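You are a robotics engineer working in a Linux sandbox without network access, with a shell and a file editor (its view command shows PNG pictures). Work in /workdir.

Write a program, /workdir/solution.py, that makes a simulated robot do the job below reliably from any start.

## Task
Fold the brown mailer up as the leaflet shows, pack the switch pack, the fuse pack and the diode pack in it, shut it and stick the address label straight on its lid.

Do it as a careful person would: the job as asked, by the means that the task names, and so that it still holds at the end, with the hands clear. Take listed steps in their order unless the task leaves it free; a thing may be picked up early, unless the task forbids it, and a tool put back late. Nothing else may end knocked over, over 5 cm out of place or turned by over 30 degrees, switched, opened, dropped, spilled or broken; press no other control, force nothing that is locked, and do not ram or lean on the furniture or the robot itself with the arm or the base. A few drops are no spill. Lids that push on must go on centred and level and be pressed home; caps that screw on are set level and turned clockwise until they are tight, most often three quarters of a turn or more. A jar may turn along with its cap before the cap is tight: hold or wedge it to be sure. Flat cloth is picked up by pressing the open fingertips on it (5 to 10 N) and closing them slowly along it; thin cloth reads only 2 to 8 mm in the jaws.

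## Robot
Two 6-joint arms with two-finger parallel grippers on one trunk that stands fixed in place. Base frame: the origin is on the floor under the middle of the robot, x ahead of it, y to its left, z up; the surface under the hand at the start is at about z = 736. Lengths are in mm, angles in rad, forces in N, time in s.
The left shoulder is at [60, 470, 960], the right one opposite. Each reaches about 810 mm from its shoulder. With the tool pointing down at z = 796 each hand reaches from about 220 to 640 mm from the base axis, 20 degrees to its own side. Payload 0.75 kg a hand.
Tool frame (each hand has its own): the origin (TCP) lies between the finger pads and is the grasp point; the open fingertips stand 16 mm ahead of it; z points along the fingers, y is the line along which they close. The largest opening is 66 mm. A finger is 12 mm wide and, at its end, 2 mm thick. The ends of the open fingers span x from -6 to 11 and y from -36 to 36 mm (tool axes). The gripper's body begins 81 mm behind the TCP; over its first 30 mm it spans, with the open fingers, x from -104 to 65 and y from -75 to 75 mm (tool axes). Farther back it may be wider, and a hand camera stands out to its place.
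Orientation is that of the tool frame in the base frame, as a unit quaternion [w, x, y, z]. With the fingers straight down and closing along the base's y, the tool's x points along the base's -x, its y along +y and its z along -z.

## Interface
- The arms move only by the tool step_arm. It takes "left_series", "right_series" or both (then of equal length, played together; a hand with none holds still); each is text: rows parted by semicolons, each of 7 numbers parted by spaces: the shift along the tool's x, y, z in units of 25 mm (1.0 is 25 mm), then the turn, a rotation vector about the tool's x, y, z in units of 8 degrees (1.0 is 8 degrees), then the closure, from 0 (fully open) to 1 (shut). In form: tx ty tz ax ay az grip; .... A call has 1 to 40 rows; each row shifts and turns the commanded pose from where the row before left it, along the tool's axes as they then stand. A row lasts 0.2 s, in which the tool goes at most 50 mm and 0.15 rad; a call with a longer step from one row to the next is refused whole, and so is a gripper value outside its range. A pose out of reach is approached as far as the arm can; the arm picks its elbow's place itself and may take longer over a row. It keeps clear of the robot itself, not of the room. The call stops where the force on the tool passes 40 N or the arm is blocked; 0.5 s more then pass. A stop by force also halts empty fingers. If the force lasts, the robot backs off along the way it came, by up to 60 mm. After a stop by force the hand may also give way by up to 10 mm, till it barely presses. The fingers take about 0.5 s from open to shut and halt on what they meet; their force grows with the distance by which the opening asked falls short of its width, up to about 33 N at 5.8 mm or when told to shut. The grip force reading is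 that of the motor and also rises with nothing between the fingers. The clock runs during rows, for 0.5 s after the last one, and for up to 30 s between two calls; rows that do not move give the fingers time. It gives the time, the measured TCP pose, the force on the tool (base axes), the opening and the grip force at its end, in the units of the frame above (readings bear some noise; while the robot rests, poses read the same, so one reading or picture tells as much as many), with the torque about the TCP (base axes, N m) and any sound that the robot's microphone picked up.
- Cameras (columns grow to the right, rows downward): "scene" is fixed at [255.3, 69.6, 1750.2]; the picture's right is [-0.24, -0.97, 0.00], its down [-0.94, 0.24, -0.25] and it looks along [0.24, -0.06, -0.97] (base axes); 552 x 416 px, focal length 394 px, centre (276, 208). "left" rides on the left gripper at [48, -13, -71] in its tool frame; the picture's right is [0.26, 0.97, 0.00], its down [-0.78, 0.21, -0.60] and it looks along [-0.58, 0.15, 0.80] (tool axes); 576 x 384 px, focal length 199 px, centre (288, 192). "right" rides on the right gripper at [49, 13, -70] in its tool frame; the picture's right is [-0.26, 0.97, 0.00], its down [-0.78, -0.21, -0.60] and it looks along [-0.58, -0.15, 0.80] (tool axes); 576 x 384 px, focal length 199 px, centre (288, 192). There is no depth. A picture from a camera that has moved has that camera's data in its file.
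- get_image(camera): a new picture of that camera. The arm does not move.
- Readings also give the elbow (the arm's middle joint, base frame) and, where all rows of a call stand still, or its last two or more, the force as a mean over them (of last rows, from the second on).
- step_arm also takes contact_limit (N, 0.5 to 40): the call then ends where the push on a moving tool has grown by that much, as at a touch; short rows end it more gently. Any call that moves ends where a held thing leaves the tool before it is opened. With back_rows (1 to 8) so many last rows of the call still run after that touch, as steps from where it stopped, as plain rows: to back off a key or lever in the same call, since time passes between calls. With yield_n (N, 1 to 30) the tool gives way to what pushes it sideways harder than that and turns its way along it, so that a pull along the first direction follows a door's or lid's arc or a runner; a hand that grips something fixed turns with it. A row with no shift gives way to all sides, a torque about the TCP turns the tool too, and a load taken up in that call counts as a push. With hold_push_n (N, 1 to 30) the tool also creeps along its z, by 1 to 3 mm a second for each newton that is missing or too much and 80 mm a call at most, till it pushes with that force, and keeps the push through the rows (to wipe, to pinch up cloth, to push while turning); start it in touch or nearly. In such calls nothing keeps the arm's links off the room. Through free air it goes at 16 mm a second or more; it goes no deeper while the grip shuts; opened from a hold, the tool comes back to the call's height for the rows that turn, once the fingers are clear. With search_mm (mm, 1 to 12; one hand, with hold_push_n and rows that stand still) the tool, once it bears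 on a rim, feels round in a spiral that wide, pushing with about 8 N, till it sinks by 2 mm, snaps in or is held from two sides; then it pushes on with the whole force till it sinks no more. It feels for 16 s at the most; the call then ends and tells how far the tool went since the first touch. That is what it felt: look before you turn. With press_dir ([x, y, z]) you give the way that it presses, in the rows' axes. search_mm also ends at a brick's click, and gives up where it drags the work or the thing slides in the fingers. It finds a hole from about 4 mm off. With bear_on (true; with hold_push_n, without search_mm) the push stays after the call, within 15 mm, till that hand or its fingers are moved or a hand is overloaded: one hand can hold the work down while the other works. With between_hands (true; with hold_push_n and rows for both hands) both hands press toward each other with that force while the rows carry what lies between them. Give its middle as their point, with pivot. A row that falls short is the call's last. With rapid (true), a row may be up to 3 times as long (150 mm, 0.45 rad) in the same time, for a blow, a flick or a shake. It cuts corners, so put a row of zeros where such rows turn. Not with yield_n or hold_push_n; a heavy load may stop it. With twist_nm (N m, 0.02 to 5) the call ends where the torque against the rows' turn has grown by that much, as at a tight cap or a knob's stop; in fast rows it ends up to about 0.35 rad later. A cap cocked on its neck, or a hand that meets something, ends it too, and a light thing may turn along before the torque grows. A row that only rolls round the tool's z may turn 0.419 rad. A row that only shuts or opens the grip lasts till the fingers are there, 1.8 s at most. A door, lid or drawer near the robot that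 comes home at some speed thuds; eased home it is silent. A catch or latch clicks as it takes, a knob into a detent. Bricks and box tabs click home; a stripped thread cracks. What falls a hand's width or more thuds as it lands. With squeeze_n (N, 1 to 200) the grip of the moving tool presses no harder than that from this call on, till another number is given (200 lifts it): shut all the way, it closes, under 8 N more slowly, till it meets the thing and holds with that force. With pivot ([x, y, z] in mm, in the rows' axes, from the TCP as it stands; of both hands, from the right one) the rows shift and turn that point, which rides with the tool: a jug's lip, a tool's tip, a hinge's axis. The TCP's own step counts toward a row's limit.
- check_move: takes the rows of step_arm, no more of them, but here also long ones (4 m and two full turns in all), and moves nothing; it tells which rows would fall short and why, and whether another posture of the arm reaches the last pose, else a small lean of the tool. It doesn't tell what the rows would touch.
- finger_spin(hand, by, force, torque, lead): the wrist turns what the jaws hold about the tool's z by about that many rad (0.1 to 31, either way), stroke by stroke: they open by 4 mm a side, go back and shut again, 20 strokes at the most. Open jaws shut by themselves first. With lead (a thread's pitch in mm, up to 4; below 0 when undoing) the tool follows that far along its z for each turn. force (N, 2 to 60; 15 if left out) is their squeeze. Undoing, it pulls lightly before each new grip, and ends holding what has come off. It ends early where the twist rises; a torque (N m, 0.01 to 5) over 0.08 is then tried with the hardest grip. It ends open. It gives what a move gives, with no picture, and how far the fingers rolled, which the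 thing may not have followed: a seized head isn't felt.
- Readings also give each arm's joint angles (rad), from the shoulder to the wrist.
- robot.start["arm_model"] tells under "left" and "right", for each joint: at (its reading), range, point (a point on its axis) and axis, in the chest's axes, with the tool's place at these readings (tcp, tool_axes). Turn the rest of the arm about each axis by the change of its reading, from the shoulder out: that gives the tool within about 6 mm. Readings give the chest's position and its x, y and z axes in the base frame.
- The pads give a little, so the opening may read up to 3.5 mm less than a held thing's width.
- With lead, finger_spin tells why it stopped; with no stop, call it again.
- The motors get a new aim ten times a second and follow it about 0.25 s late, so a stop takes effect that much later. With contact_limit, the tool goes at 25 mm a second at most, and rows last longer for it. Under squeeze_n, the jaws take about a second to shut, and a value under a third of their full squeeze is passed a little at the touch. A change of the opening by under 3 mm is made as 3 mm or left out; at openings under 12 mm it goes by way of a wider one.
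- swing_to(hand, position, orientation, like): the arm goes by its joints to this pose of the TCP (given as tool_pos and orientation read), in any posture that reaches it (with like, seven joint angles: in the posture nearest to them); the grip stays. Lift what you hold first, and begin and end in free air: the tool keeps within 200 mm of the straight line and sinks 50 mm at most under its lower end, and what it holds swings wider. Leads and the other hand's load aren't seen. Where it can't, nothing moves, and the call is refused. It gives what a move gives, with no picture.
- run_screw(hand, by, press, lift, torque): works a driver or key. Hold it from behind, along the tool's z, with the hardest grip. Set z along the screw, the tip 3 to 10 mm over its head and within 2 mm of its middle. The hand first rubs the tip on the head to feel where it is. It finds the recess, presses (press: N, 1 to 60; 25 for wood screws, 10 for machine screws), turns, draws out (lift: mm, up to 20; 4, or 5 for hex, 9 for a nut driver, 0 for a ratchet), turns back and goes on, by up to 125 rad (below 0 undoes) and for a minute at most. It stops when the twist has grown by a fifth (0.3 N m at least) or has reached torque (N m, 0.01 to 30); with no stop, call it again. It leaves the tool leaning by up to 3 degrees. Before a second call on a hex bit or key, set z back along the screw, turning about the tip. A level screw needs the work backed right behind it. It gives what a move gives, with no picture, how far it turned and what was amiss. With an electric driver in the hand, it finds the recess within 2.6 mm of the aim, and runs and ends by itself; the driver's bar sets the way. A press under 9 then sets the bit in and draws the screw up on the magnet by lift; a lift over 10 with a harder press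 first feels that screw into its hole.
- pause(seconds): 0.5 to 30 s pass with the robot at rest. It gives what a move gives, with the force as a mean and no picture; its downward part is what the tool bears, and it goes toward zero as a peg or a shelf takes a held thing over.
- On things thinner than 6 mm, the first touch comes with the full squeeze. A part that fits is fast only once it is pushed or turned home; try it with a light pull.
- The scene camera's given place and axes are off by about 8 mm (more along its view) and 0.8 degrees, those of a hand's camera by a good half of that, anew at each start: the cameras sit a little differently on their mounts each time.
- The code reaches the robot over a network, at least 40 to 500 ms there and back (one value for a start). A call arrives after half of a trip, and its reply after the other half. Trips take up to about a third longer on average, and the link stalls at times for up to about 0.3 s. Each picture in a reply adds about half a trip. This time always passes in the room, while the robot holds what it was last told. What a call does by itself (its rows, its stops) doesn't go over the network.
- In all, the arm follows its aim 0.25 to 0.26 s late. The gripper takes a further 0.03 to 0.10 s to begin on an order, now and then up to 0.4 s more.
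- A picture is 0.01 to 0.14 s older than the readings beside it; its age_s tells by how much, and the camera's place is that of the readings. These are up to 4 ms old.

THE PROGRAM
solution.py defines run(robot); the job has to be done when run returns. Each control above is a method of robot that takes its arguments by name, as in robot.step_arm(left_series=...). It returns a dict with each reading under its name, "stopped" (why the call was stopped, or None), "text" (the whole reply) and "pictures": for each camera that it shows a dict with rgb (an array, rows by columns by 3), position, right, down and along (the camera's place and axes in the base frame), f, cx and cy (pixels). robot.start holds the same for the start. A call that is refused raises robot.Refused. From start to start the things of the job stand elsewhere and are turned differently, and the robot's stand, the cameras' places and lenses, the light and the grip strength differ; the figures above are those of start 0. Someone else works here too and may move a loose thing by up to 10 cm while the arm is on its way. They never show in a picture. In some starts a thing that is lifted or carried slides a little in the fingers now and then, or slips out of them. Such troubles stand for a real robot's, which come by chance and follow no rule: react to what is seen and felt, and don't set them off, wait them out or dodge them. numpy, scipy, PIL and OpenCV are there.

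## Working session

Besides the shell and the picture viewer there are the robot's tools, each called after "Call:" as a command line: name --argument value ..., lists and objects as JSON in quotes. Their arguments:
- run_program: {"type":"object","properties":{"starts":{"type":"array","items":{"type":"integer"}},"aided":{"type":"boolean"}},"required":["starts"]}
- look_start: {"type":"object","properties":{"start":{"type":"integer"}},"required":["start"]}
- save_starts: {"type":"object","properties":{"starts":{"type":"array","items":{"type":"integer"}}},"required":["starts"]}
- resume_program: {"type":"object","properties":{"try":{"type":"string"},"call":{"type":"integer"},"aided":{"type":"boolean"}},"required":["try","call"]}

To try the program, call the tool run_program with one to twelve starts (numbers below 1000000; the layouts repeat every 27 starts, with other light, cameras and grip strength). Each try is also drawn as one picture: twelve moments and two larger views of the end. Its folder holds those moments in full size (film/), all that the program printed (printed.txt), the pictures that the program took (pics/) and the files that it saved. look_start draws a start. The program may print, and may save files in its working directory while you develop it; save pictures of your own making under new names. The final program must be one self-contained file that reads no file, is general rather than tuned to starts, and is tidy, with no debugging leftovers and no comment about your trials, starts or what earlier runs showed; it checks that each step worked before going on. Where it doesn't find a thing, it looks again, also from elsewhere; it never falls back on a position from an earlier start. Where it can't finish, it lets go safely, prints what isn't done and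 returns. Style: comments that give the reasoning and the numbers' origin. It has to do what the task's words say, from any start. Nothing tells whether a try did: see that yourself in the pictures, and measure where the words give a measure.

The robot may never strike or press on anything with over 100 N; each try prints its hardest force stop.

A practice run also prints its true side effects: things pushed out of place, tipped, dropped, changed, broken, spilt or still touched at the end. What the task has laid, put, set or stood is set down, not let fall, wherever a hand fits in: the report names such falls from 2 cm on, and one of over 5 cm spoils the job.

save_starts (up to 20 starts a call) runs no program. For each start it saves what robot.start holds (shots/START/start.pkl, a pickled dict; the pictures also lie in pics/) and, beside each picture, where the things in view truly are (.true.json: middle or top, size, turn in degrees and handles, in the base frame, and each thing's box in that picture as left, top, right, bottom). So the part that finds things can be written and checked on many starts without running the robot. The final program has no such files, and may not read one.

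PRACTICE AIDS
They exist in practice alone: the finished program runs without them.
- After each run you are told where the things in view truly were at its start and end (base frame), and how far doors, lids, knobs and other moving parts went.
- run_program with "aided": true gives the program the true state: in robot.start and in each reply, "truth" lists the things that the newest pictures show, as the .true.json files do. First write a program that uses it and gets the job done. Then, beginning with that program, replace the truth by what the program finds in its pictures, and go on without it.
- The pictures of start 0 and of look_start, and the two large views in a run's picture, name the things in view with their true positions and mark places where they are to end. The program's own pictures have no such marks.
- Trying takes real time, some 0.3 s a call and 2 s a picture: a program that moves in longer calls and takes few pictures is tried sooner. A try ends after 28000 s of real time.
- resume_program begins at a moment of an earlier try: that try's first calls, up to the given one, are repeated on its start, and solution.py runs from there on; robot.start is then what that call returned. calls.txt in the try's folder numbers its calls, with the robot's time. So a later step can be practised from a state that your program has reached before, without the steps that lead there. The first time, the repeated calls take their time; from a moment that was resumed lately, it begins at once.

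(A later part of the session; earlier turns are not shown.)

```bash
cd /workdir && ls && wc -l src/*.py && ls dev | head -100
```

```text
all.sh
build.py
dev
go.sh
j.sh
k.sh
l.sh
lg.sh
lib.py
mock
mock_old
pics
runs
shots
solution.py
src
src_ctx6
start0
tru.py
v
    24 src/00_head.py
    99 src/10_geometry.py
   177 src/20_mailer.py
    92 src/30_kinematics.py
   242 src/35_arms.py
   180 src/40_vision.py
   114 src/45_shape.py
   169 src/50_room.py
   350 src/55_strokes.py
   221 src/58_planning.py
   223 src/60_bench.py
   188 src/65_handling.py
   137 src/70_folding.py
   133 src/75_packing.py
   197 src/80_fetching.py
   141 src/90_job.py
  2687 total
__pycache__
aid.py
base.py
cal1.pkl
cal1.py
cal2.py
cal3.py
cal4.pkl
cal4.py
cal5.py
col.py
ed.py
feas.py
half.npy
hooks.py
lg.py
looks.py
lp.py
mkrooms.py
mock.py
mot.py
moved.py
opts.py
realrooms.py
rect0.py
rect1.py
resume.txt
rooms.py
sheet.py
st.py
st2.py
st3.py
st4.py
st5.py
t1.pkl
t1.py
t10.py
t11.py
t12.py
t13.py
t14.py
t15.py
t2.py
t3.py
t4.py
t5.py
t6.py
t7.py
t8.py
t9.py
t_pick.py
t_pick2.py
t_pick3.py
t_pick4.py
tr.py
tr2.py
tr3.py
tr4.py
util.py
v1.py
v2.py
v3.py
v4.py
v5.py
ways.py
why.py
why2.py
words.py
x_back.py
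x_cal.py
x_creep.py
x_first.py
x_job.py
x_label.py
x_lag.py
x_lid.py
x_lock.py
x_one.py
x_pack.py
x_park.py
x_pry.py
x_scoop.py
x_see.py
x_slow.py
```

```bash
cd /workdir && cat src/50_room.py
```

```text
# ---------------------------------------------------------------------------
# The other things on the table
# ---------------------------------------------------------------------------

PACKS = {'switch pack': (56.0, 40.0), 'fuse pack': (52.0, 32.0), 'diode pack': (58.0, 36.0)}
PACK_HEIGHT = 16.0
LABEL = (70.0, 46.0)
LABEL_HEIGHT = 75.5
# The label lies on its feeder's front edge; the feeder's middle is this far along the label's y.
FEEDER, FEEDER_BEHIND = (120.0, 120.0), 60.0

# How things look from above: rectangles round one middle, with colours divided by the table's.
WHITE = (1.6, 1.4, 1.25)
LOOKS = {name: [(size, colour), (np.multiply(size, (0.89, 0.74)), WHITE)] for (name, size), colour
         in zip(PACKS.items(), ((0.35, 0.6, 1.05), (1.5, 0.35, 0.27), (0.5, 0.9, 0.48)))}
LOOKS['label'] = [(LABEL, WHITE)]
ON_TABLE, ON_FEEDER, ON_CARD = (1.0, 1.0, 1.0), (0.5, 0.47, 0.45), (0.9, 0.62, 0.42)
SURE = 0.6  # a thing's picture correlates with its looks by more than this, and nothing else does


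def hues(rgb, brightness):
    """Two colour ratios and the brightness, with the given weight; all are 0 on the table."""
    red, green, blue = np.moveaxis(rgb, 2, 0)
    grey = rgb.mean(2)
    return np.dstack([(red - blue) / (grey + 0.1), (2 * green - red - blue) / (grey + 0.1), brightness * (grey - 1)])


def spot(view, name, ground, near, spread, yaws, cell):
    """Find a pack or the label by its looks on a ground of this colour; near is at the height of its top.
    Gives the correlation and the pose of its top."""
    width, brightness = (100, 3.0) if name == 'label' else (80, 0.4)

    def draw(yaw, ticks):
        local = apply(turn(Z, -yaw), np.stack(np.meshgrid(ticks, ticks, [0.0]), -1)[:, :, 0])
        rgb = np.full(local.shape, ground)
        for size, colour in LOOKS[name]:
            inside = (np.divide(size, 2) - abs(local[..., :2])).min(-1)
            rgb += (colour - rgb) * np.clip(inside / cell + 0.5, 0, 1)[..., None]
        return hues(cv2.GaussianBlur(rgb, (0, 0), 0.8), brightness)

    return best_match(view, hues(view.rgb, brightness), draw, width, np.asarray(near), spread, yaws, cell,
                      cv2.TM_CCOEFF_NORMED)


def spot_loose(view, name, table_z):
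    """The same anywhere on the table.  The label's feeder faces the robot."""
    if name in PACKS:
        return spot(view, name, ON_TABLE, (480, 0, table_z + PACK_HEIGHT), 390, range(0, 180, 10), 3)
    return spot(view, name, ON_FEEDER, (560, 100, table_z + LABEL_HEIGHT), 280, range(-175, 0, 5), 3)


def spot_closely(view, name, ground, guess, spread=25.0, turns=24):
    """The same for a thing whose pose is roughly known; it need not lie level."""
    score, view = 0.0, copy.copy(view)
    for spread, yaws, cell in ((spread, range(-turns, turns + 1, 4), 2.0), (3.0, np.arange(-4, 4.1, 0.5), 0.7)):
        eye, view.pose = view.pose, inverse(guess) @ view.pose
        score, found = spot(view, name, ground, np.zeros(3), spread, yaws, cell)
        guess, view.pose = guess @ found, eye
    return score, guess


def disc(radius):
    return cv2.getStructuringElement(cv2.MORPH_ELLIPSE, (2 * int(radius) + 1,) * 2)


def morph(mask, operation, radius):
    return cv2.morphologyEx(mask.astype(np.uint8), operation, disc(radius)) > 0


def rectangle_corners(size, z=0.0):
    return np.array([(-1, -1, 1), (1, -1, 1), (1, 1, 1), (-1, 1, 1)]) * [size[0] / 2, size[1] / 2, z]


class Room:
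    """What hands and mailer have to keep clear of, as plan views with a height each.

    A thing's picture, cast on the table from the scene camera, covers its true
    footprint, so the plans err on the safe side."""

    CELL = 4.0
    XS, YS = np.arange(-200, 1200, CELL), np.arange(-1100, 1100, CELL)
    # The robot's mounting plate ends at this x and z; a turret stands under each shoulder.
    PLATE_X, PLATE_Z, TURRET = 187.0, 833.0, 85.0
    nudging = False  # whether the mailer may push packs aside, for want of another way

    def __init__(self, view, mailer, found):
        self.table_z, label = mailer.pose[2, 3], found['label']
        self.places = np.stack(np.meshgrid(self.XS, self.YS, [self.table_z], indexing='ij'), -1)[:, :, 0]
        pixels = view.project(self.places)
        bare = (cv2.GaussianBlur(abs(view.warmth), (0, 0), 1) < 0.085) & view.table & (view.grey > 0.5)
        plate = self.places[..., 0] < self.PLATE_X
        bare = self.large(morph((sample(bare, pixels) > 0.5) & ~plate, cv2.MORPH_OPEN, 2))
        hull = cv2.convexHull(self.places[bare][:, :2].astype(np.float32))
        hull = cv2.approxPolyDP(hull, 6, True)[:, 0]
        sides = np.roll(hull, -1, 0) - hull
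        self.inward = -unit(sides[sides[:, 0].argmin()])  # along the table's left edge
        rightward = self.inward[::-1] * [1, -1]
        self.off_table = self.distances(self.polygon(hull))
        self.from_edge = self.distances(~self.polygon(hull))
        # The table goes on behind the leaflets and to the right of the picture.
        top = self.polygon(np.concatenate([hull + a * self.inward + b * rightward
                                           for a in (0, 500) for b in (0, 500)]))
        known = [mailer.corners(name) for name in NAMES]
        known += [apply(found[name], rectangle_corners(size)) for name, size in PACKS.items()]
        feeder = np.concatenate([apply(label, rectangle_corners(FEEDER, z) + FEEDER_BEHIND * Y)
                                 for z in (0, -LABEL_HEIGHT)])
        known += [feeder, apply(label, rectangle_corners(LABEL))]
        known = np.any([self.polygon(view.ground(view.project(c), self.table_z)) for c in known], 0)
        things = morph(top & ~plate & ~morph(bare, cv2.MORPH_DILATE, 1) & ~morph(known, cv2.MORPH_DILATE, 3),
                       cv2.MORPH_OPEN, 3)
        depth = self.places[..., :2] @ self.inward - (hull @ self.inward).min()
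        turrets = np.any([norm((self.places - s) * LEVEL) < self.TURRET for s in SHOULDER.values()], 0)
        # Small things are as low as the wooden block, large ones as the torch; the leaflets stand at the back.
        self.layers = {'things': (self.distances(things), self.table_z + 40),
                       'large things': (self.distances(self.large(things)), self.table_z + 82),
                       'leaflets': (self.distances(self.large(things & (depth > 400))), self.table_z + 270),
                       'feeder': (self.distances(self.polygon(feeder)), label[2, 3]),
                       'label': (self.distances(self.polygon(apply(label, rectangle_corners(LABEL)))), label[2, 3]),
                       'plate': (self.distances(plate), self.PLATE_Z),
                       'turrets': (self.distances(turrets), 1000.0)}
        self.put_packs(found)

    def put_packs(self, poses, wanted=None):
        """The mailer keeps clear of all packs, the hands only of those that they are not after."""
        for layer, names in (('all packs', set(PACKS)), ('packs', set(PACKS) - {wanted})):
            plan = np.zeros(self.places.shape[:2], bool)
            for name in names & set(poses):
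                plan |= self.polygon(apply(poses[name], rectangle_corners(PACKS[name])))
            self.layers[layer] = (self.distances(plan), self.table_z + PACK_HEIGHT)

    def polygon(self, points):
        """The plan of the points' convex hull."""
        cells = np.rint((points[:, :2] - [self.XS[0], self.YS[0]]) / self.CELL).astype(np.int32)
        plan = np.zeros(self.places.shape[:2], np.uint8)
        return cv2.fillConvexPoly(plan, cv2.convexHull(cells[:, ::-1].copy()), 1) > 0

    def large(self, plan):
        """The plan's connected patches of more than 80 cm2."""
        labels, _ = ndimage.label(plan)
        return plan & (np.bincount(labels.ravel())[labels] * self.CELL ** 2 > 8000)

    def distances(self, plan):
        cells = cv2.distanceTransform((~plan).astype(np.uint8), cv2.DIST_L2, cv2.DIST_MASK_PRECISE)
        return np.minimum(cells, 1000) * np.float32(self.CELL)

    def cells(self, points):
        return tuple(np.clip((points[..., k] - ticks[0]) / self.CELL + 0.5, 0, len(ticks) - 1).astype(np.int32)
                     for k, ticks in enumerate((self.XS, self.YS)))

    def clearance(self, balls, layers=None):
        """The least gap between a set of balls and the things in the room."""
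        cells, nearest = self.cells(balls), np.inf
        for distances, top in (self.layers[name] for name in layers or self.layers.keys() - {'all packs'}):
            nearest = np.minimum(nearest, distances[cells] ** 2 + np.maximum(balls[..., 2] - top, 0) ** 2)
        return (np.sqrt(nearest) - balls[..., 3]).min(-1)

    def crowding(self, mailer, stations):
        """How badly the mailer, in its present shape, lies at these stations: from 0 (well) to 1 (not at all)."""
        rim = apply(mailer.at(np.eye(4)).frames[EDGE_PANEL], EDGE_POINT)[::3]
        rim = moved_balls(stations, np.c_[rim, np.zeros(len(rim))])
        raised = rim[:, rim[0, :, 2] > self.table_z + 25]
        corners = moved_balls(stations, np.c_[PANELS['bottom'].outline, np.zeros((4, 2))])
        tight = [(35 - self.clearance(rim, ('things', 'large things', 'feeder'))) / 30,
                 np.minimum((35 - self.clearance(rim, ['all packs'])) / 27, 0.9 if self.nudging else np.inf),
                 self.off_table[self.cells(corners)].max(1) / 45,
                 self.off_table[self.cells(rim)].max(1) / 400]
        if raised.size:
            tight.append((35 - self.clearance(raised, ('plate', 'label', 'leaflets'))) / 30)
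        return np.max(tight, 0)
```

```bash
cd /workdir && cat src/58_planning.py
```

```text
# ---------------------------------------------------------------------------
# Planning: which arm, which way, and where the mailer has to lie for it
# ---------------------------------------------------------------------------
# A task is one stroke, or two for the two hands (the second mostly holds the
# mailer down).  A station is a pose of the mailer on the table.

# mismatch tells from the two hands' spots what it costs to use them together.
# lift is how far the holding hand raises its part of the mailer while the other gets underneath.
Task = namedtuple('Task', 'strokes mismatch lift', defaults=(lambda a, b: 0, 0))
# anchor is the frame in which the stroke is told, if that is not the mailer's.
Part = namedtuple('Part', 'arm stroke way anchor', defaults=[None])
# The crowding up to which a station is aimed at, and up to which it will do once the mailer has got near it.
ROOMY, CRAMPED = 0.95, 1.16


def no_nearer_than(distance):
    return lambda a, b: np.where(norm(a - b) > distance, 0, np.inf)


def way_costs(room, arm, stroke, stations):
    """How awkward each way of the stroke is for the arm, by station and way; inf if it cannot be done."""
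    wrists = np.array([apply(key.tool, -HAND * Z) for key in stroke.keys], np.float32)
    shoulders = apply(inverse(stations), arm.shoulder).astype(np.float32)
    station, way = np.nonzero(np.all([norm(w - shoulders[:, None]) < 598 for w in wrists], 0))
    strain, before = np.zeros(len(way)), None
    balls = SPARSE[4 * stroke.picking:]  # to pick a thing up, the fingers have to come near it
    for key in stroke.keys:
        tool = stations[station] @ key.tool[way]
        q = arm.solve(tool)
        tip = apply(tool, fingertip(stroke.ways.finger[way], key.gap))
        # Each of these is 1 at its limit and 0 where there is room to spare.
        tight = [1 - joint_margin(q) / 0.12,
                 (35 - room.clearance(moved_balls(tool, hand_balls(key.gap)[balls]))) / 25,
                 (25 - trunk_gap(arm.shoulder, tool)) / 15,
                 (abs(q - (q if before is None else before)).max(-1) - 0.5) / 0.4,
                 (40 - room.from_edge[room.cells(tip)]) / 25 * (tip[:, 2] < room.table_z + 8) * (not stroke.picking)]
        strain = np.max([strain, *tight], 0)
        station, way, strain, before = (values[strain < 1] for values in (station, way, strain, q))
    costs = np.full((len(stations), len(stroke.ways.cost)), np.inf)
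    # The arms were calibrated with the forearm rolled by up to 1.6 rad, and an arm that is
    # nearly straight has little say in how hard it pushes.
    costs[station, way] = (stroke.ways.cost[way] + 4 * strain ** 2 + 0.3 * before[:, 3] ** 2
                           + 5 * np.maximum(0.9 - before[:, 2], 0) ** 2)
    if stroke.toll and len(way):
        station, way = np.unique(station), np.unique(way)
        costs[np.ix_(station, way)] += stroke.toll(arm, some(stroke.ways, way), stations[station])
    return costs


def least_costs(room, arm, stroke, stations):
    """The cost of the best way at each station, worked out in portions that take little memory."""
    portions = np.array_split(stations, 1 + len(stations) * len(stroke.ways.cost) // 50000)
    return np.concatenate([way_costs(room, arm, stroke, portion).min(1, initial=np.inf) for portion in portions])


def holding_costs(room, arm, stroke, track):
    """The same for keeping hold from the start of a track up to each of its poses.  No joint may flip on the way."""
    costs = way_costs(room, arm, stroke, track)
    costs[1:][abs(np.diff(arm.solve(track[:, None] @ stroke.keys[2].tool), axis=0)).max(-1) > 0.6] = np.inf
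    return np.maximum.accumulate(costs)


def swept_balls(arm, stroke, ways, station):
    """The room that the arm takes in the course of each of these ways."""
    keys = stroke.keys[::-1][::1 + len(stroke.keys) // 8]
    return np.concatenate([arm.balls(arm.solve(station @ key.tool[ways]), key.gap, SPARSE) for key in keys], -2)


def cheapest(costs, count):
    order = np.argsort(costs)[:count]
    return order[np.isfinite(costs[order])]


def pair_up(arms, task, costs, stations):
    """The cheapest ways that keep the arms clear of each other at all these stations.  Gives the cost and the parts."""
    strokes = task.strokes
    # A little chance in the short list keeps it from being all of one kind.
    ways = [cheapest(c + np.random.default_rng(0).uniform(0, 3, len(c)), 100) for c in costs]
    if not all(map(len, ways)):
        return np.inf, None
    if len(strokes) == 1:
        return costs[0].min(), [Part(arms[0], strokes[0], costs[0].argmin())]
    total = (costs[0][ways[0], None] + costs[1][ways[1]]
             + task.mismatch(strokes[0].ways.spot[ways[0], None], strokes[1].ways.spot[ways[1]]))
    first, second = ([swept_balls(*part, station).astype(np.float32) for station in stations]
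                     for part in zip(arms, strokes, ways))
    best = (np.inf, None)
    for k, row in enumerate(total):
        worth = np.flatnonzero(row < best[0])
        if len(worth):
            apart = np.min([balls_apart(a[k], b[worth]) for a, b in zip(first, second)], 0)
            row = row[worth] + np.where(apart > 10, 4 * np.maximum((35 - apart) / 25, 0) ** 2, np.inf)
            if row.min() < best[0]:
                best = (row.min(), list(map(Part, arms, strokes, (ways[0][k], ways[1][worth[row.argmin()]]))))
    return best


def has_room(room, task, stations, limit):
    """Whether the mailer can go through the task's shapes at these stations."""
    return np.all([room.crowding(key.shape, stations) < limit for key in task.strokes[0].keys[2::3]], 0)


def cast_task(room, arms, task, station):
    """Share a task out among the arms.  Gives the cost and the parts."""
    if not has_room(room, task, station[None], CRAMPED):
        return np.inf, None
    return min((pair_up(order, task, [way_costs(room, *part, station[None])[0] for part in zip(order, task.strokes)],
                        [station]) for order in (arms, arms[::-1])), key=lambda option: option[0])


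def drag_spots(shape):
    """Where fingertips can press the mailer to drag it: on small panels that lie flat on the table, or on the
    shut box.  Also gives how far apart two of them have to be to turn it, and a spot near its centre of mass."""
    if shape.shut:
        return rectangle_corners((130, 72), BOX_HEIGHT), 140.0, BOX_HEIGHT * Z
    spots = [shape.corners(name).mean(0) * LEVEL + CARD * Z for name in NAMES
             if shape.corners(name)[:, 2].max() < 6 and name.endswith(('ear', 'wing', 'er wall'))]
    return np.reshape(spots, (-1, 3)), 240.0, np.array([0, 80 if shape.angles['bottom'] > 5 else 25, CARD])


def hold_strain(room, arms, shape, stations):
    """Roughly how hard it is to shift and to turn the mailer at these stations: from 0 (easy) to 1 (impossible)."""
    towing = np.full(len(stations), np.inf)
    for count, stroke, arm in itertools.product((4, 24), handles(shape), arms[::-1]):
        dear = towing > 3
        towing[dear] = np.minimum(towing[dear], least_costs(room, arm, stroke.thinned(count), stations[dear]))
    spots, spread, _ = drag_spots(shape)
    there = apply(stations[:, None], spots)
    left, right = np.maximum([(norm((there - shoulder) * LEVEL) - 600) / 60 for shoulder in SHOULDER.values()],
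                             np.maximum((45 - room.from_edge[room.cells(there)]) / 25, 0.25))
    a, b = np.nonzero(norm(spots - spots[:, None]) > spread)
    turning = np.minimum(np.clip(towing / 6 - 0.5, 0, 1), np.maximum(left[:, a], right[:, b]).min(1, initial=1))
    return np.minimum(turning, np.minimum(left, right).min(1, initial=1)), turning


class Stations:
    """A grid of stations, and the shortest way to slide the mailer to each of them."""

    TICKS = np.arange(200, 621, 20.0), np.arange(-420, 161, 20.0), np.arange(0, 360, 10.0)
    LEVER = 2.5  # mm of sliding that a degree of turning counts as

    def __init__(self, room, arms, mailer, shunned=()):
        self.room, self.arms, self.start = room, arms, mailer.pose
        x, y, yaw = np.meshgrid(*self.TICKS, indexing='ij')
        self.poses = lying(x, y, room.table_z, yaw).reshape(-1, 4, 4)
        self.crowding = np.concatenate([room.crowding(mailer, part) for part in np.array_split(self.poses, 30)])
        free, strains = self.crowding < 1, np.ones((2, x.size))
        strains[:, free] = np.maximum(self.crowding[free], hold_strain(room, arms, mailer.at(np.eye(4)), self.poses[free]))
        for pose in shunned:
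            strains[1, self.apart(self.poses, pose) < 36] = 1
        toll, turning_toll = np.where(strains < 1, 1 + 30 * strains ** 2, np.inf)
        self.crowding = strains[0]
        index = np.arange(x.size).reshape(x.shape)
        links = []
        for step in itertools.product((-1, 0, 1), repeat=3):
            a, b = index.ravel(), np.roll(index, step, (0, 1, 2)).ravel()
            length = self.apart(self.poses[a], self.poses[b])
            tolls = np.maximum(turning_toll[a], turning_toll[b]) if step[2] else toll[b]
            links.append(np.c_[a, b, length * np.where(length > 0, tolls, 0)][length < 40])
        near = np.flatnonzero(self.apart(self.poses, self.start) < 36)
        links.append(np.c_[np.full(len(near), x.size), near, (self.apart(self.poses[near], self.start) + 1) * toll[near]])
        a, b, length = np.concatenate(links).T
        use = np.isfinite(length) & (length > 0)
        graph = sparse.csr_matrix((length[use], (a[use].astype(int), b[use].astype(int))), (x.size + 1,) * 2)
        effort, self.previous = dijkstra(graph, indices=x.size, return_predecessors=True)
        self.effort = effort[:-1]

    @classmethod
    def apart(cls, a, b):
        return np.hypot(norm(a[..., :2, 3] - b[..., :2, 3]), cls.LEVER * wrap(yaw_of(a) - yaw_of(b)))

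    @classmethod
    def in_steps(cls, track, step):
        return np.concatenate([track[:1]] + [between(a, b, np.linspace(0, 1, int(cls.apart(a, b) / step) + 2)[1:])
                                             for a, b in zip(track, track[1:])])

    def track(self, goal):
        """The poses on the way from the start to a station."""
        if goal == len(self.poses):
            return self.start[None]
        return np.concatenate([self.track(self.previous[goal]), self.poses[[goal]]])

    def best_for(self, tasks, random, beyond):
        """A station beyond that distance which serves the first of the tasks and as many as possible of
        those after it, or None.  Mostly a sample of the stations and of the ways is enough to find one."""
        open_to = np.flatnonzero(np.isfinite(self.effort) & (self.apart(self.poses, self.start) >= beyond))
        for tasks, station_count, way_count in zip(itertools.tee(tasks), (1500, None), (60, 300)):
            rounds = self.short_lists(tasks, random.permutation(open_to)[:station_count], way_count)
            merits = {}
            for _, stations in rounds:
                for rank, station in enumerate(stations[:way_count]):
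                    # Neighbours in rank are much alike, so once a station has passed, only a few more are tested.
                    if station not in merits and (rank ** 0.5 in range(8) or np.isinf([*merits.values()]).all()):
                        merits[station] = self.merit(station, [task for task, _ in rounds])
            if np.isfinite([*merits.values()]).any() and (len(rounds[0][1]) > 10 or not station_count):
                return max(merits, key=merits.get)
        return None

    def own_costs(self, stations):
        return self.effort[stations] / 200 + 6 * self.crowding[stations] ** 2

    def short_lists(self, tasks, stations, way_count):
        """For each task, the cheapest stations that serve it and those before it, if each arm is taken by itself."""
        costs, rounds = self.own_costs(stations), []
        for task in tasks:
            alone = np.array([[least_costs(self.room, arm, stroke.thinned(way_count), self.poses[stations])
                               for stroke in task.strokes] for arm in self.arms])
            costs = costs + (alone[:, 0] + alone[::-1, 1:].sum(1)).min(0)
            keep = cheapest(costs, 10 * way_count)
            keep = keep[has_room(self.room, task, self.poses[stations[keep]], ROOMY)][:400] if len(keep) else keep
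            if not len(keep):
                break
            stations, costs = stations[keep], costs[keep]
            rounds.append((task, stations))
        return rounds

    def merit(self, station, tasks):
        """What a station is worth for as many of the tasks as both arms together can do there."""
        costs = (cast_task(self.room, self.arms, task, self.poses[station])[0] for task in tasks)
        gains = np.cumsum([9 - cost for cost in itertools.takewhile(np.isfinite, costs)])
        return max(gains, default=-np.inf) - self.own_costs(station)
```

```bash
cd /workdir && cat src/60_bench.py src/65_handling.py
```

```text
# ---------------------------------------------------------------------------
# The bench: knowing where things are, and getting about among them
# ---------------------------------------------------------------------------

# How large the errors in Arm.set_errors are expected to be, from the robot's description.
ERROR_SIZES = np.repeat([0.03, 0.03, 0.008, 4.0, 0.005, 3.0], 3)
# An arm's joint readings, its camera's pose in the blank's frame, and the weights of that pose's errors.
Sighting = namedtuple('Sighting', 'arm reading camera weight')


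class Bench:
    def __init__(self, robot):
        self.rig = Rig(robot)
        self.random = np.random.default_rng(0)
        self.mailer = self.room = None
        self.things = {}  # the poses of the label and the packs, as long as they lie about
        self.wanted = None  # the one of them that is being fetched
        self.cleared = False  # whether the packs have been moved out of the blank's way
        self.delivered = set()
        self.latched = set()  # the sides whose tabs have clicked home

    @property
    def shape(self):
        return self.mailer.at(np.eye(4))

    # Getting about

    def clearance(self, arm, joints, gap, other_balls):
        """By posture, the arm's gaps to the mailer, the table, the other things, the other arm and the trunk."""
        balls = arm.balls(joints, gap)
        return np.stack([(self.mailer.distance(balls[..., :3]) - balls[..., 3]).min(-1),
                         (balls[..., 2] - balls[..., 3]).min(-1) - self.rig.table_z, self.room.clearance(balls),
                         balls_apart(balls, other_balls), 3 * trunk_gap(arm.shoulder, arm.tool(joints))], -1)

    def route(self, arm, goal, gap, other_balls, wanted=30.0):
        """Joints that lead to the goal and keep clear of everything, or None.  Detours
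        lift the arm at the shoulder near either end and, failing that, stray at random."""
        lift = -np.eye(6)[1]
        detours = [[]] + [[arm.q + a * lift, goal + b * lift] for a, b in
                          sorted(itertools.product((0.0, 0.12, 0.3, 0.55), repeat=2), key=sum)[1:]]
        stray = self.random.normal(size=(120, 3, 6)) * [0.2, 0.1, 0.25, 0.2, 0.2, 0.2]
        detours += [[arm.q + a + 0.15 * lift, (arm.q + goal) / 2 + b + 0.5 * lift, goal + c + 0.15 * lift]
                    for a, b, c in stray]
        best = (np.inf, None)
        for detour in detours:
            stops = [arm.q, *(np.clip(q, JOINT_LOW, JOINT_HIGH) for q in detour), goal]
            joints = np.concatenate([[arm.q]] + [joint_line(a, b) for a, b in zip(stops, stops[1:])])
            fine = ndimage.zoom(joints, (3, 1), order=1, mode='nearest')
            clear = np.min([self.clearance(arm, fine, g, other_balls) for g in {arm.gap, gap}], 0)
            # Near its ends the route cannot be much clearer than they are.
            way = np.r_[0, np.cumsum(norm(np.diff(arm.tool(fine)[:, :3, 3], axis=0)))][:, None]
            needed = np.minimum(wanted, np.minimum(clear[0] + 0.15 * way, clear[-1] + 0.15 * (way[-1] - way)))
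            lack = (needed - clear).max()
            if lack < best[0] and np.all(clear > (clear[[0, -1]] - 2).min(0, initial=8)):
                best = (lack, joints[1:])
                if lack < 3:
                    break
        return best[1]

    def travel(self, goals, wanted=30.0):
        """Bring one or both arms to their goals, each given as (joints, opening)."""
        goals = {arm: (q, arm.gap if arm.load else gap) for arm, (q, gap) in goals.items()}
        for order in itertools.permutations(goals):
            standing = {arm: arm.balls(arm.q, arm.gap) for arm in self.rig.arms}
            paths = []
            for arm in order:
                standing[arm] = arm.balls(*goals[arm])
                if balls_apart(*standing.values()) < 0:
                    break
                joints = self.route(arm, *goals[arm], standing[self.rig.other(arm)], wanted)
                if joints is None:
                    break
                arm.trim = np.zeros(6)  # it belonged to the old posture
                paths.append(Path(arm).through(joints, goals[arm][1], NO_PUSH).wait())
            else:
                steps = np.arange(max(len(path.rows) for path in paths))
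                swept = [path.arm.balls(np.array([row.q for row in path.rows]).take(steps, 0, mode='clip'), OPEN)
                         for path in paths]
                for together in [paths] if balls_apart(swept[0], swept[-1]).min() > 25 else zip(paths):
                    self.rig.move(*together)
                for path in paths:
                    if len(path.rows) > 4:
                        path.arm.learn()
                return
        raise Setback('there is no clear way for the arms')

    def deploy(self, goals):
        """The same, but an arm without a goal is parked."""
        self.travel({arm: goals.get(arm, arm.parked) for arm in self.rig.arms})

    def park(self, *arms):
        self.travel({arm: arm.parked for arm in arms or self.rig.arms})

    def viewpoints(self, arm, target, distances, clear=40.0, elevations=(40, 88)):
        """Random postures in which the hand's camera has the target in the part
        of its picture that the fingers leave free."""
        count = 1500
        axes = leaning(*self.random.uniform([0, elevations[0], 0], [360, elevations[1], 360], (count, 3)).T)
        aim = turn(X, self.random.uniform(-25, -5, count)) @ turn(Y, self.random.uniform(-15, 15, count))
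        camera = shift(target) @ axes @ shift(np.outer(self.random.uniform(*distances, count), -Z)) @ aim
        joints = arm.solve(camera @ inverse(arm.mount))
        joints = joints[(joint_margin(joints) > 0.1) & (abs(joints[:, 3]) < 1.6)]
        other = self.rig.other(arm)
        return joints[self.clearance(arm, joints, OPEN, other.balls(other.q, other.gap)).min(-1) > clear]

    # Finding things

    def survey(self, view):
        """Find the packs, the label and the obstacles in a scene picture taken with the arms parked."""
        self.things = {name: spot_loose(view, name, self.rig.table_z)[1] for name in LOOKS}
        self.room = Room(view, self.mailer, self.things)

    def calibrate(self):
        """The flat blank is a target of known shape.  Pictures of it from many postures
        give each arm's errors, the table's height and the scene camera's true pose."""
        rig = self.rig
        scene = rig.view()
        score, self.mailer = search(scene, Mailer(shift([450, -130, rig.table_z])), 300, range(0, 360, 4))
        if score < 0.6:
            raise Setback('the blank is not in sight')
        self.survey(scene)
        sightings = self.sight_blank(rig.left) + self.sight_blank(rig.right)
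        scene = rig.view()
        _, now = search(scene, self.mailer, 130, yaw_of(self.mailer.pose) + np.arange(-40, 41, 4))
        if norm(now.corners('lid') - self.mailer.corners('lid')).max() > 20:
            raise Setback('the blank has been moved')
        self.mailer = Mailer(self.fit_arms(sightings))
        rig.table_z = self.mailer.pose[2, 3]
        self.locate_camera(scene, 40)
        rig.scene_pose = scene.pose = self.mailer.pose @ scene.pose
        self.survey(scene)

    def fit_arms(self, sightings):
        """Set the arms' errors so that the sightings agree, but for a few that may be false.  Gives the blank's pose."""
        def misfit(x):
            for arm, errors in zip(self.rig.arms, x[4:].reshape(2, -1)):
                arm.set_errors(errors * ERROR_SIZES)
                arm.q = arm.joints()
            found = np.array([arm.tool(reading + arm.zero) @ arm.mount for arm, reading, _, _ in sightings])
            off = twist_of(inverse(lying(*x[:4]) @ [s.camera for s in sightings]) @ found)
            return np.r_[np.einsum('nij,nj->ni', [s.weight for s in sightings], off).ravel(), x[4:]]

        first = np.r_[self.mailer.pose[:3, 3], yaw_of(self.mailer.pose), np.zeros(2 * len(ERROR_SIZES))]
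        for _ in range(5):
            best = optimize.least_squares(misfit, first, loss='soft_l1', f_scale=2.0).x
            errors = norm(misfit(best)[:6 * len(sightings)].reshape(-1, 6))
            if errors.max() < 8:
                return lying(*best[:4])
            del sightings[errors.argmax()]
        misfit(first)
        raise Setback('the pictures of the blank do not agree')

    def locate_camera(self, view, spread):
        """Give the view its pose in the flat blank's frame."""
        _, seen = search(view, self.mailer, spread, yaw_of(self.mailer.pose) + np.arange(-10, 11, 2))
        view.pose = inverse(seen.pose) @ view.pose
        return fit_camera(view, Mailer())

    def sight_blank(self, arm, count=11):
        """Sightings from postures that lie far apart."""
        postures = np.concatenate([self.viewpoints(arm, apply(self.mailer.pose, [x, y, 0]), (170, 330), 70, (30, 88))
                                   for x, y in ((0, 0), (0, 140), (-80, 40), (80, 40))])
        chosen = [arm.q]
        for _ in range(count):
            apart = norm((postures[:, None] - chosen) * [3, 3, 3, 1.2, 1.5, 0.6]).min(1)
            chosen.append(postures[apart.argmax()])
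        sightings, chosen = [], chosen[1:]
        while chosen:
            self.travel({arm: (chosen.pop(np.argmin(norm(np.array(chosen) - arm.q))), OPEN)}, wanted=60)
            view = self.rig.view(arm)
            information, fitting = self.locate_camera(view, 70)
            if fitting > 70:
                # The encoders' steps alone leave 1.5 mrad and 0.4 mm.
                doubt = np.linalg.inv(information) + np.diag(np.repeat([0.0015, 0.4], 3) ** 2)
                sightings.append(Sighting(arm, arm.joints() - arm.zero, view.pose, np.linalg.cholesky(np.linalg.inv(doubt)).T))
        self.park(arm)
        if len(sightings) < 6:
            raise Setback(f'the {arm.name} camera saw too little of the blank')
        return sightings

    def look(self, *arms, guesses=(), **hinges):
        """Bring the mailer and the loose packs up to date from the scene camera and these
        arms' cameras.  Gives how well the pictures bear the mailer's shape out."""
        for arm in self.rig.arms:
            arm.foot = arm.usual_foot
        views = [self.rig.view(arm) for arm in (None, *arms)]
        self.mailer, fit = read_mailer(views, guesses or [self.mailer], **hinges)
        # What is left of an arm's errors in this posture shows in how far its camera had to give.
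        for arm, view in zip(arms, views[1:]):
            arm.foot = view.pose @ inverse(arm.tool() @ arm.mount) @ arm.foot
        for name in PACKS.keys() & self.things.keys():
            score, pose = spot(views[0], name, ON_TABLE, self.things[name][:3, 3], 140, range(0, 180, 10), 3)
            if score > SURE:
                self.things[name] = pose
        self.room.put_packs(self.things, self.wanted)
        return fit

    def aim_at(self, arm, names):
        """Bring a hand's camera to a place nearby that shows these panels well.  Tells whether there is one."""
        rim = apply(self.mailer.frames[EDGE_PANEL], EDGE_POINT - EDGE_NORMAL)[np.isin(NAMES, sum(map(carried_by, names), []))[EDGE_PANEL] & (EDGE_HINGE < 0)]
        postures = self.viewpoints(arm, rim.mean(0), (190, 340), 60, (35, 70))
        if arm.load or not len(postures):
            return False
        eyes = (arm.tool(postures) @ arm.mount)[:, :3, 3]
        hidden = np.array([(self.mailer.cast(eye, rim)[1] < -3).mean() for eye in eyes])
        costs = norm(postures - arm.q) + 4 * hidden + norm(eyes - rim.mean(0)) / 200
        self.travel({arm: (postures[costs.argmin()], OPEN)})
        return True

    def inspect(self, outcome, thorough=False):
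        """See how far these hinges have got toward the outcome.  A thorough look takes none of the others for granted."""
        square = {name: 90 for side in self.latched for name in held_by(side)}
        mailer = self.mailer = self.mailer.bent(square)
        guesses = [mailer.bent({name: share * angle + (1 - share) * mailer.angles[name] for name, angle in outcome.items()})
                   for share in ((1, 0, 0.5) if outcome else [0])]
        free = [name for name in NAMES if name not in square and not name.endswith('inner wall')]
        worked, others = ([name for name in free if (name in outcome) == wanted] for wanted in (True, False))
        self.mailer, shown = guesses[thorough and bool(outcome)], list(outcome) or NAMES
        middle = self.mailer.corners(shown[0]).mean(0)
        arms = sorted(self.rig.arms, key=lambda arm: -norm(arm.tool()[:3, 3] - middle))
        arms = [arm for arm in arms if self.aim_at(arm, shown)]
        return self.look(*arms, guesses=guesses, worked=worked, others=others if thorough else creased(mailer, others),
                         doubt=ANY_ANGLE if thorough else 20)
# ---------------------------------------------------------------------------
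# Handling the mailer
# ---------------------------------------------------------------------------

# Card grips the table about as hard as it is pressed on it, and a fingertip grips card a little better.
DRAGGING_FORCE = 13.0
NEAR = 14  # sliding is too rough to bring the mailer any nearer to a station


class Handler(Bench):
    def keys(self, part):
        """A part's keys in the room, for the mailer as it is known now."""
        pose = self.mailer.pose if part.anchor is None else part.anchor
        return [key._replace(tool=pose @ key.tool, push=rotate(pose, key.push))
                for key in part.stroke.single(part.way, self.shape)]

    def path(self, part, keys):
        path = Path(part.arm)
        for key in keys:
            path.line(key.tool, key.speed, fingertip(part.stroke.ways.finger[part.way], key.gap), key.gap, key.push)
            path.wait(key.wait)
        return path

    def approach(self, parts):
        """Bring the hands to their first keys.  Tells whether the mailer is still where it was."""
        firsts = {part.arm: self.keys(part)[0] for part in parts}
        self.deploy({arm: (arm.solve(key.tool), key.gap) for arm, key in firsts.items()})
        before = self.mailer.pose
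        self.look(*firsts)
        return Stations.apart(before, self.mailer.pose) < 12

    def engage(self, task, later=(), together=0):
        """Make ready for a task.  Gives the arms' parts."""
        for later in itertools.tee(later):
            parts = self.arrange(task, later, together)
            if self.approach(parts):
                return parts
        raise Setback('the mailer keeps moving')

    def arrange(self, task, later=(), together=0):
        """Slide the mailer, if need be, to where the task and later ones can be done."""
        room, arms = self.room, self.rig.arms
        goal, shunned, room.nudging = None, [], False
        for attempt in range(20):
            here = self.mailer.pose
            cost, parts = cast_task(room, arms, task, here)
            later, soon, tasks = itertools.tee(later, 3)
            if goal is None and cost < 7 and all(cast_task(room, arms, other, here)[0] < 7
                                                 for other in itertools.islice(soon, together)):
                return parts
            stations = Stations(room, arms, self.mailer, shunned)
            arrived = goal is not None and Stations.apart(here, stations.poses[goal]) < NEAR
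            if parts and (arrived or len(shunned) > 1 or attempt > 15):
                return parts
            if goal is None or arrived or stations.effort[goal] == np.inf:
                goal = stations.best_for(itertools.chain([task], tasks), self.random, 0 if parts else NEAR + 4)
            if parts and (goal is None or Stations.apart(here, stations.poses[goal]) < NEAR):
                return parts
            if goal is None and room.nudging:
                raise Setback('there is no place on the table where the arms can do this')
            if goal is None:
                room.nudging = True
            elif not self.slide(stations.track(goal)):
                goal, shunned = None, shunned + [stations.track(goal)[:3][-1]]
        raise Setback('the mailer does not get to where it can be worked on')

    def reach_in(self, *parts):
        """The first two keys of a stroke are free of the card, so the aim can be corrected there."""
        for k, within in enumerate((4.0, 2.0)):
            self.rig.move(*[self.path(part, [self.keys(part)[k]]).wait() for part in parts])
            self.rig.settle(*[part.arm for part in parts], within=within)

    def take_hold(self, *parts):
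        """Go as far as the third key.  The arms are stiff: if a push is to have the force meant,
        it has to be reckoned from the height at which the tip truly came to rest."""
        self.reach_in(*parts)
        self.rig.move(*[self.path(part, [self.keys(part)[2]]) for part in parts])
        pushing = [part.arm for part in parts if part.arm.push.any()]
        for arm in pushing:
            arm.trim[:3] = 0
        self.rig.move(*[Path(arm).by(Z * (apply(arm.tool(), TIP) - apply(arm.tool(arm.q), TIP))) for arm in pushing])

    def lift_off(self, *arms, gap=None):
        """Take the load off where the hands are, open them if a gap is given, and draw them back."""
        self.rig.move(*[Path(arm).through([arm.joints()], push=NO_PUSH).wait(gap=gap).wait(0.6 if gap else 0).by(8 * Z, 40)
                        .line(shift(25 * Z) @ arm.tool() @ shift(-20 * Z)) for arm in arms])

    def let_go(self, arm):
        """Note that a hand has opened from its load."""
        arm.load, self.rig.squeeze = None, FULL_SQUEEZE

    def slide(self, track):
        """Slide the mailer along the track as far as one hold allows.  Tells whether there was a hold."""
        carry, parts, track = self.hold_for(track)
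        if parts and self.approach(parts):
            carry(parts, np.concatenate([[self.mailer.pose], track[1:]]))
            self.look(*[part.arm for part in parts])
        return bool(parts)

    def hold_for(self, track):
        """The hold with which the mailer gets farthest: how it is used, its parts and its stretch of the track."""
        arms, shape = self.rig.arms, self.shape
        holds = [(self.tow, Task([stroke]), [arm], track) for stroke in handles(shape) for arm in arms[::-1]]
        spots, spread, middle = drag_spots(shape)
        if len(spots):
            both = Task([pressing(shape, spots, push=-DRAGGING_FORCE * Z)] * 2, no_nearer_than(spread))
            # One fingertip can shift the mailer but not turn it.
            one = Task([pressing(shape, [middle], push=-DRAGGING_FORCE * Z)])
            straight = np.r_[True, np.cumprod(abs(wrap(yaw_of(track[1:]) - yaw_of(track[1]))) < 5) > 0]
            holds += [(self.drag, both, arms, track)]
            holds += [(self.drag, one, [arm], pose_of(track[0, :3, :3], track[straight, :3, 3])) for arm in arms]
        holds = [hold for hold in holds if not any(arm.load for arm in hold[2])]
        costs = [[holding_costs(self.room, *part, poses) for part in zip(users, task.strokes)] for _, task, users, poses in holds]
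        for limit, least in ((5, min(len(track), 4)), (20, 2)):
            for count, ((carry, task, users, poses), cost) in itertools.product(range(len(track), least - 1, -1), zip(holds, costs)):
                if count <= len(poses) and Stations.apart(poses[0], poses[count - 1]) > 12:
                    cost, parts = pair_up(users, task, [c[count - 1] for c in cost], poses[:count][::-3])
                    if cost < limit:
                        return carry, parts, poses[:count]
        return None, None, track

    def drag(self, parts, track):
        """Drag the blank by the friction of fingertips, looking after every few steps whether it still follows."""
        self.take_hold(*parts)
        holds = {arm: inverse(track[0]) @ arm.tool(arm.q) for arm, *_ in parts}
        poses = Stations.in_steps(track, 10)
        for first in range(0, len(poses) - 1, 6):
            leg, paths = poses[first:first + 7], [Path(arm) for arm in holds]
            for path, hold in zip(paths, holds.values()):
                for q, ahead in zip(path.arm.solve(leg[1:] @ hold), unit(np.diff(apply(leg @ hold, TIP), axis=0))):
                    path.through([q], push=DRAGGING_FORCE * (0.5 * ahead - Z))
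            self.rig.move(*paths)
            self.mailer = self.mailer.at(leg[-1])
            self.look(*holds)
            if max(norm(apply(self.mailer.pose @ hold, TIP) - apply(arm.tool(), TIP)) for arm, hold in holds.items()) > 14:
                break
        self.lift_off(*holds)

    def tow(self, parts, track):
        """Take the mailer along by a flap.  That is lifted a little, so that the arm's sag does not press it on the table."""
        (part,), rig = parts, self.rig
        arm, keys = part.arm, self.keys(part)
        self.reach_in(part)
        tools = Stations.in_steps(track, 14) @ inverse(track[0]) @ keys[2].tool
        rig.move(self.path(part, keys[2:3]).by(4 * Z, 20).through(arm.solve(shift(4 * Z) @ tools)).by(-4 * Z, 20))
        self.mailer = self.mailer.at(track[-1])
        rig.move(self.path(part, self.keys(part)[3:]))

    def get_clear(self):
        """From wherever a setback has left the hands: let go of the card and park."""
        for attempt in range(4):
            try:
                for arm in self.rig.arms:
                    tip = apply(arm.tool(), TIP)
                    if attempt or self.mailer.distance(tip) < arm.gap / 2 + 25 or tip[2] < self.rig.table_z + 40:
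                        # Fingers that lie on the table have no room to open.
                        self.lift_off(arm, gap=None if arm.load or tip[2] < self.rig.table_z + 20 else max(arm.gap, 20))
                return self.park()
            except Setback as trouble:
                print(f'While getting clear: {trouble}.')
        raise GiveUp('the hands cannot get clear')

    def recover(self, outcome):
        """Get clear and look afresh, first from above and then from close by."""
        self.get_clear()
        if self.look() < 0:
            found = search(self.rig.view(), self.mailer, 250, range(0, 360, 4))[1]
            self.look(guesses=[self.mailer, found])
        self.inspect(outcome, thorough=True)

    def perform(self, parts, lift=0):
        """Make the first part's stroke while the other hand, if it has a part, holds the mailer."""
        worker, *holders = parts
        self.take_hold(*holders)
        holds = [self.keys(holder)[2] for holder in holders]
        for hold in holds:
            self.mailer = self.mailer.bent(hold.shape.angles)
            self.look(worker.arm)
        if lift:
            self.rig.move(*[Path(holder.arm).wait(push=NO_PUSH).by(lift * Z, 40) for holder in holders])
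        self.take_hold(worker)
        if lift:
            self.rig.move(*[Path(holder.arm).by(-lift * Z, 30).wait(0.4, push=hold.push) for holder, hold in zip(holders, holds)])
        keys = self.keys(worker)
        found = worker.arm.tool(worker.arm.q) @ inverse(keys[2].tool)
        self.rig.move(self.path(worker, [key._replace(tool=found @ key.tool) for key in keys[3:]]))
        for holder in holders:
            self.lift_off(holder.arm, gap=holder.stroke.keys[0].gap)
```

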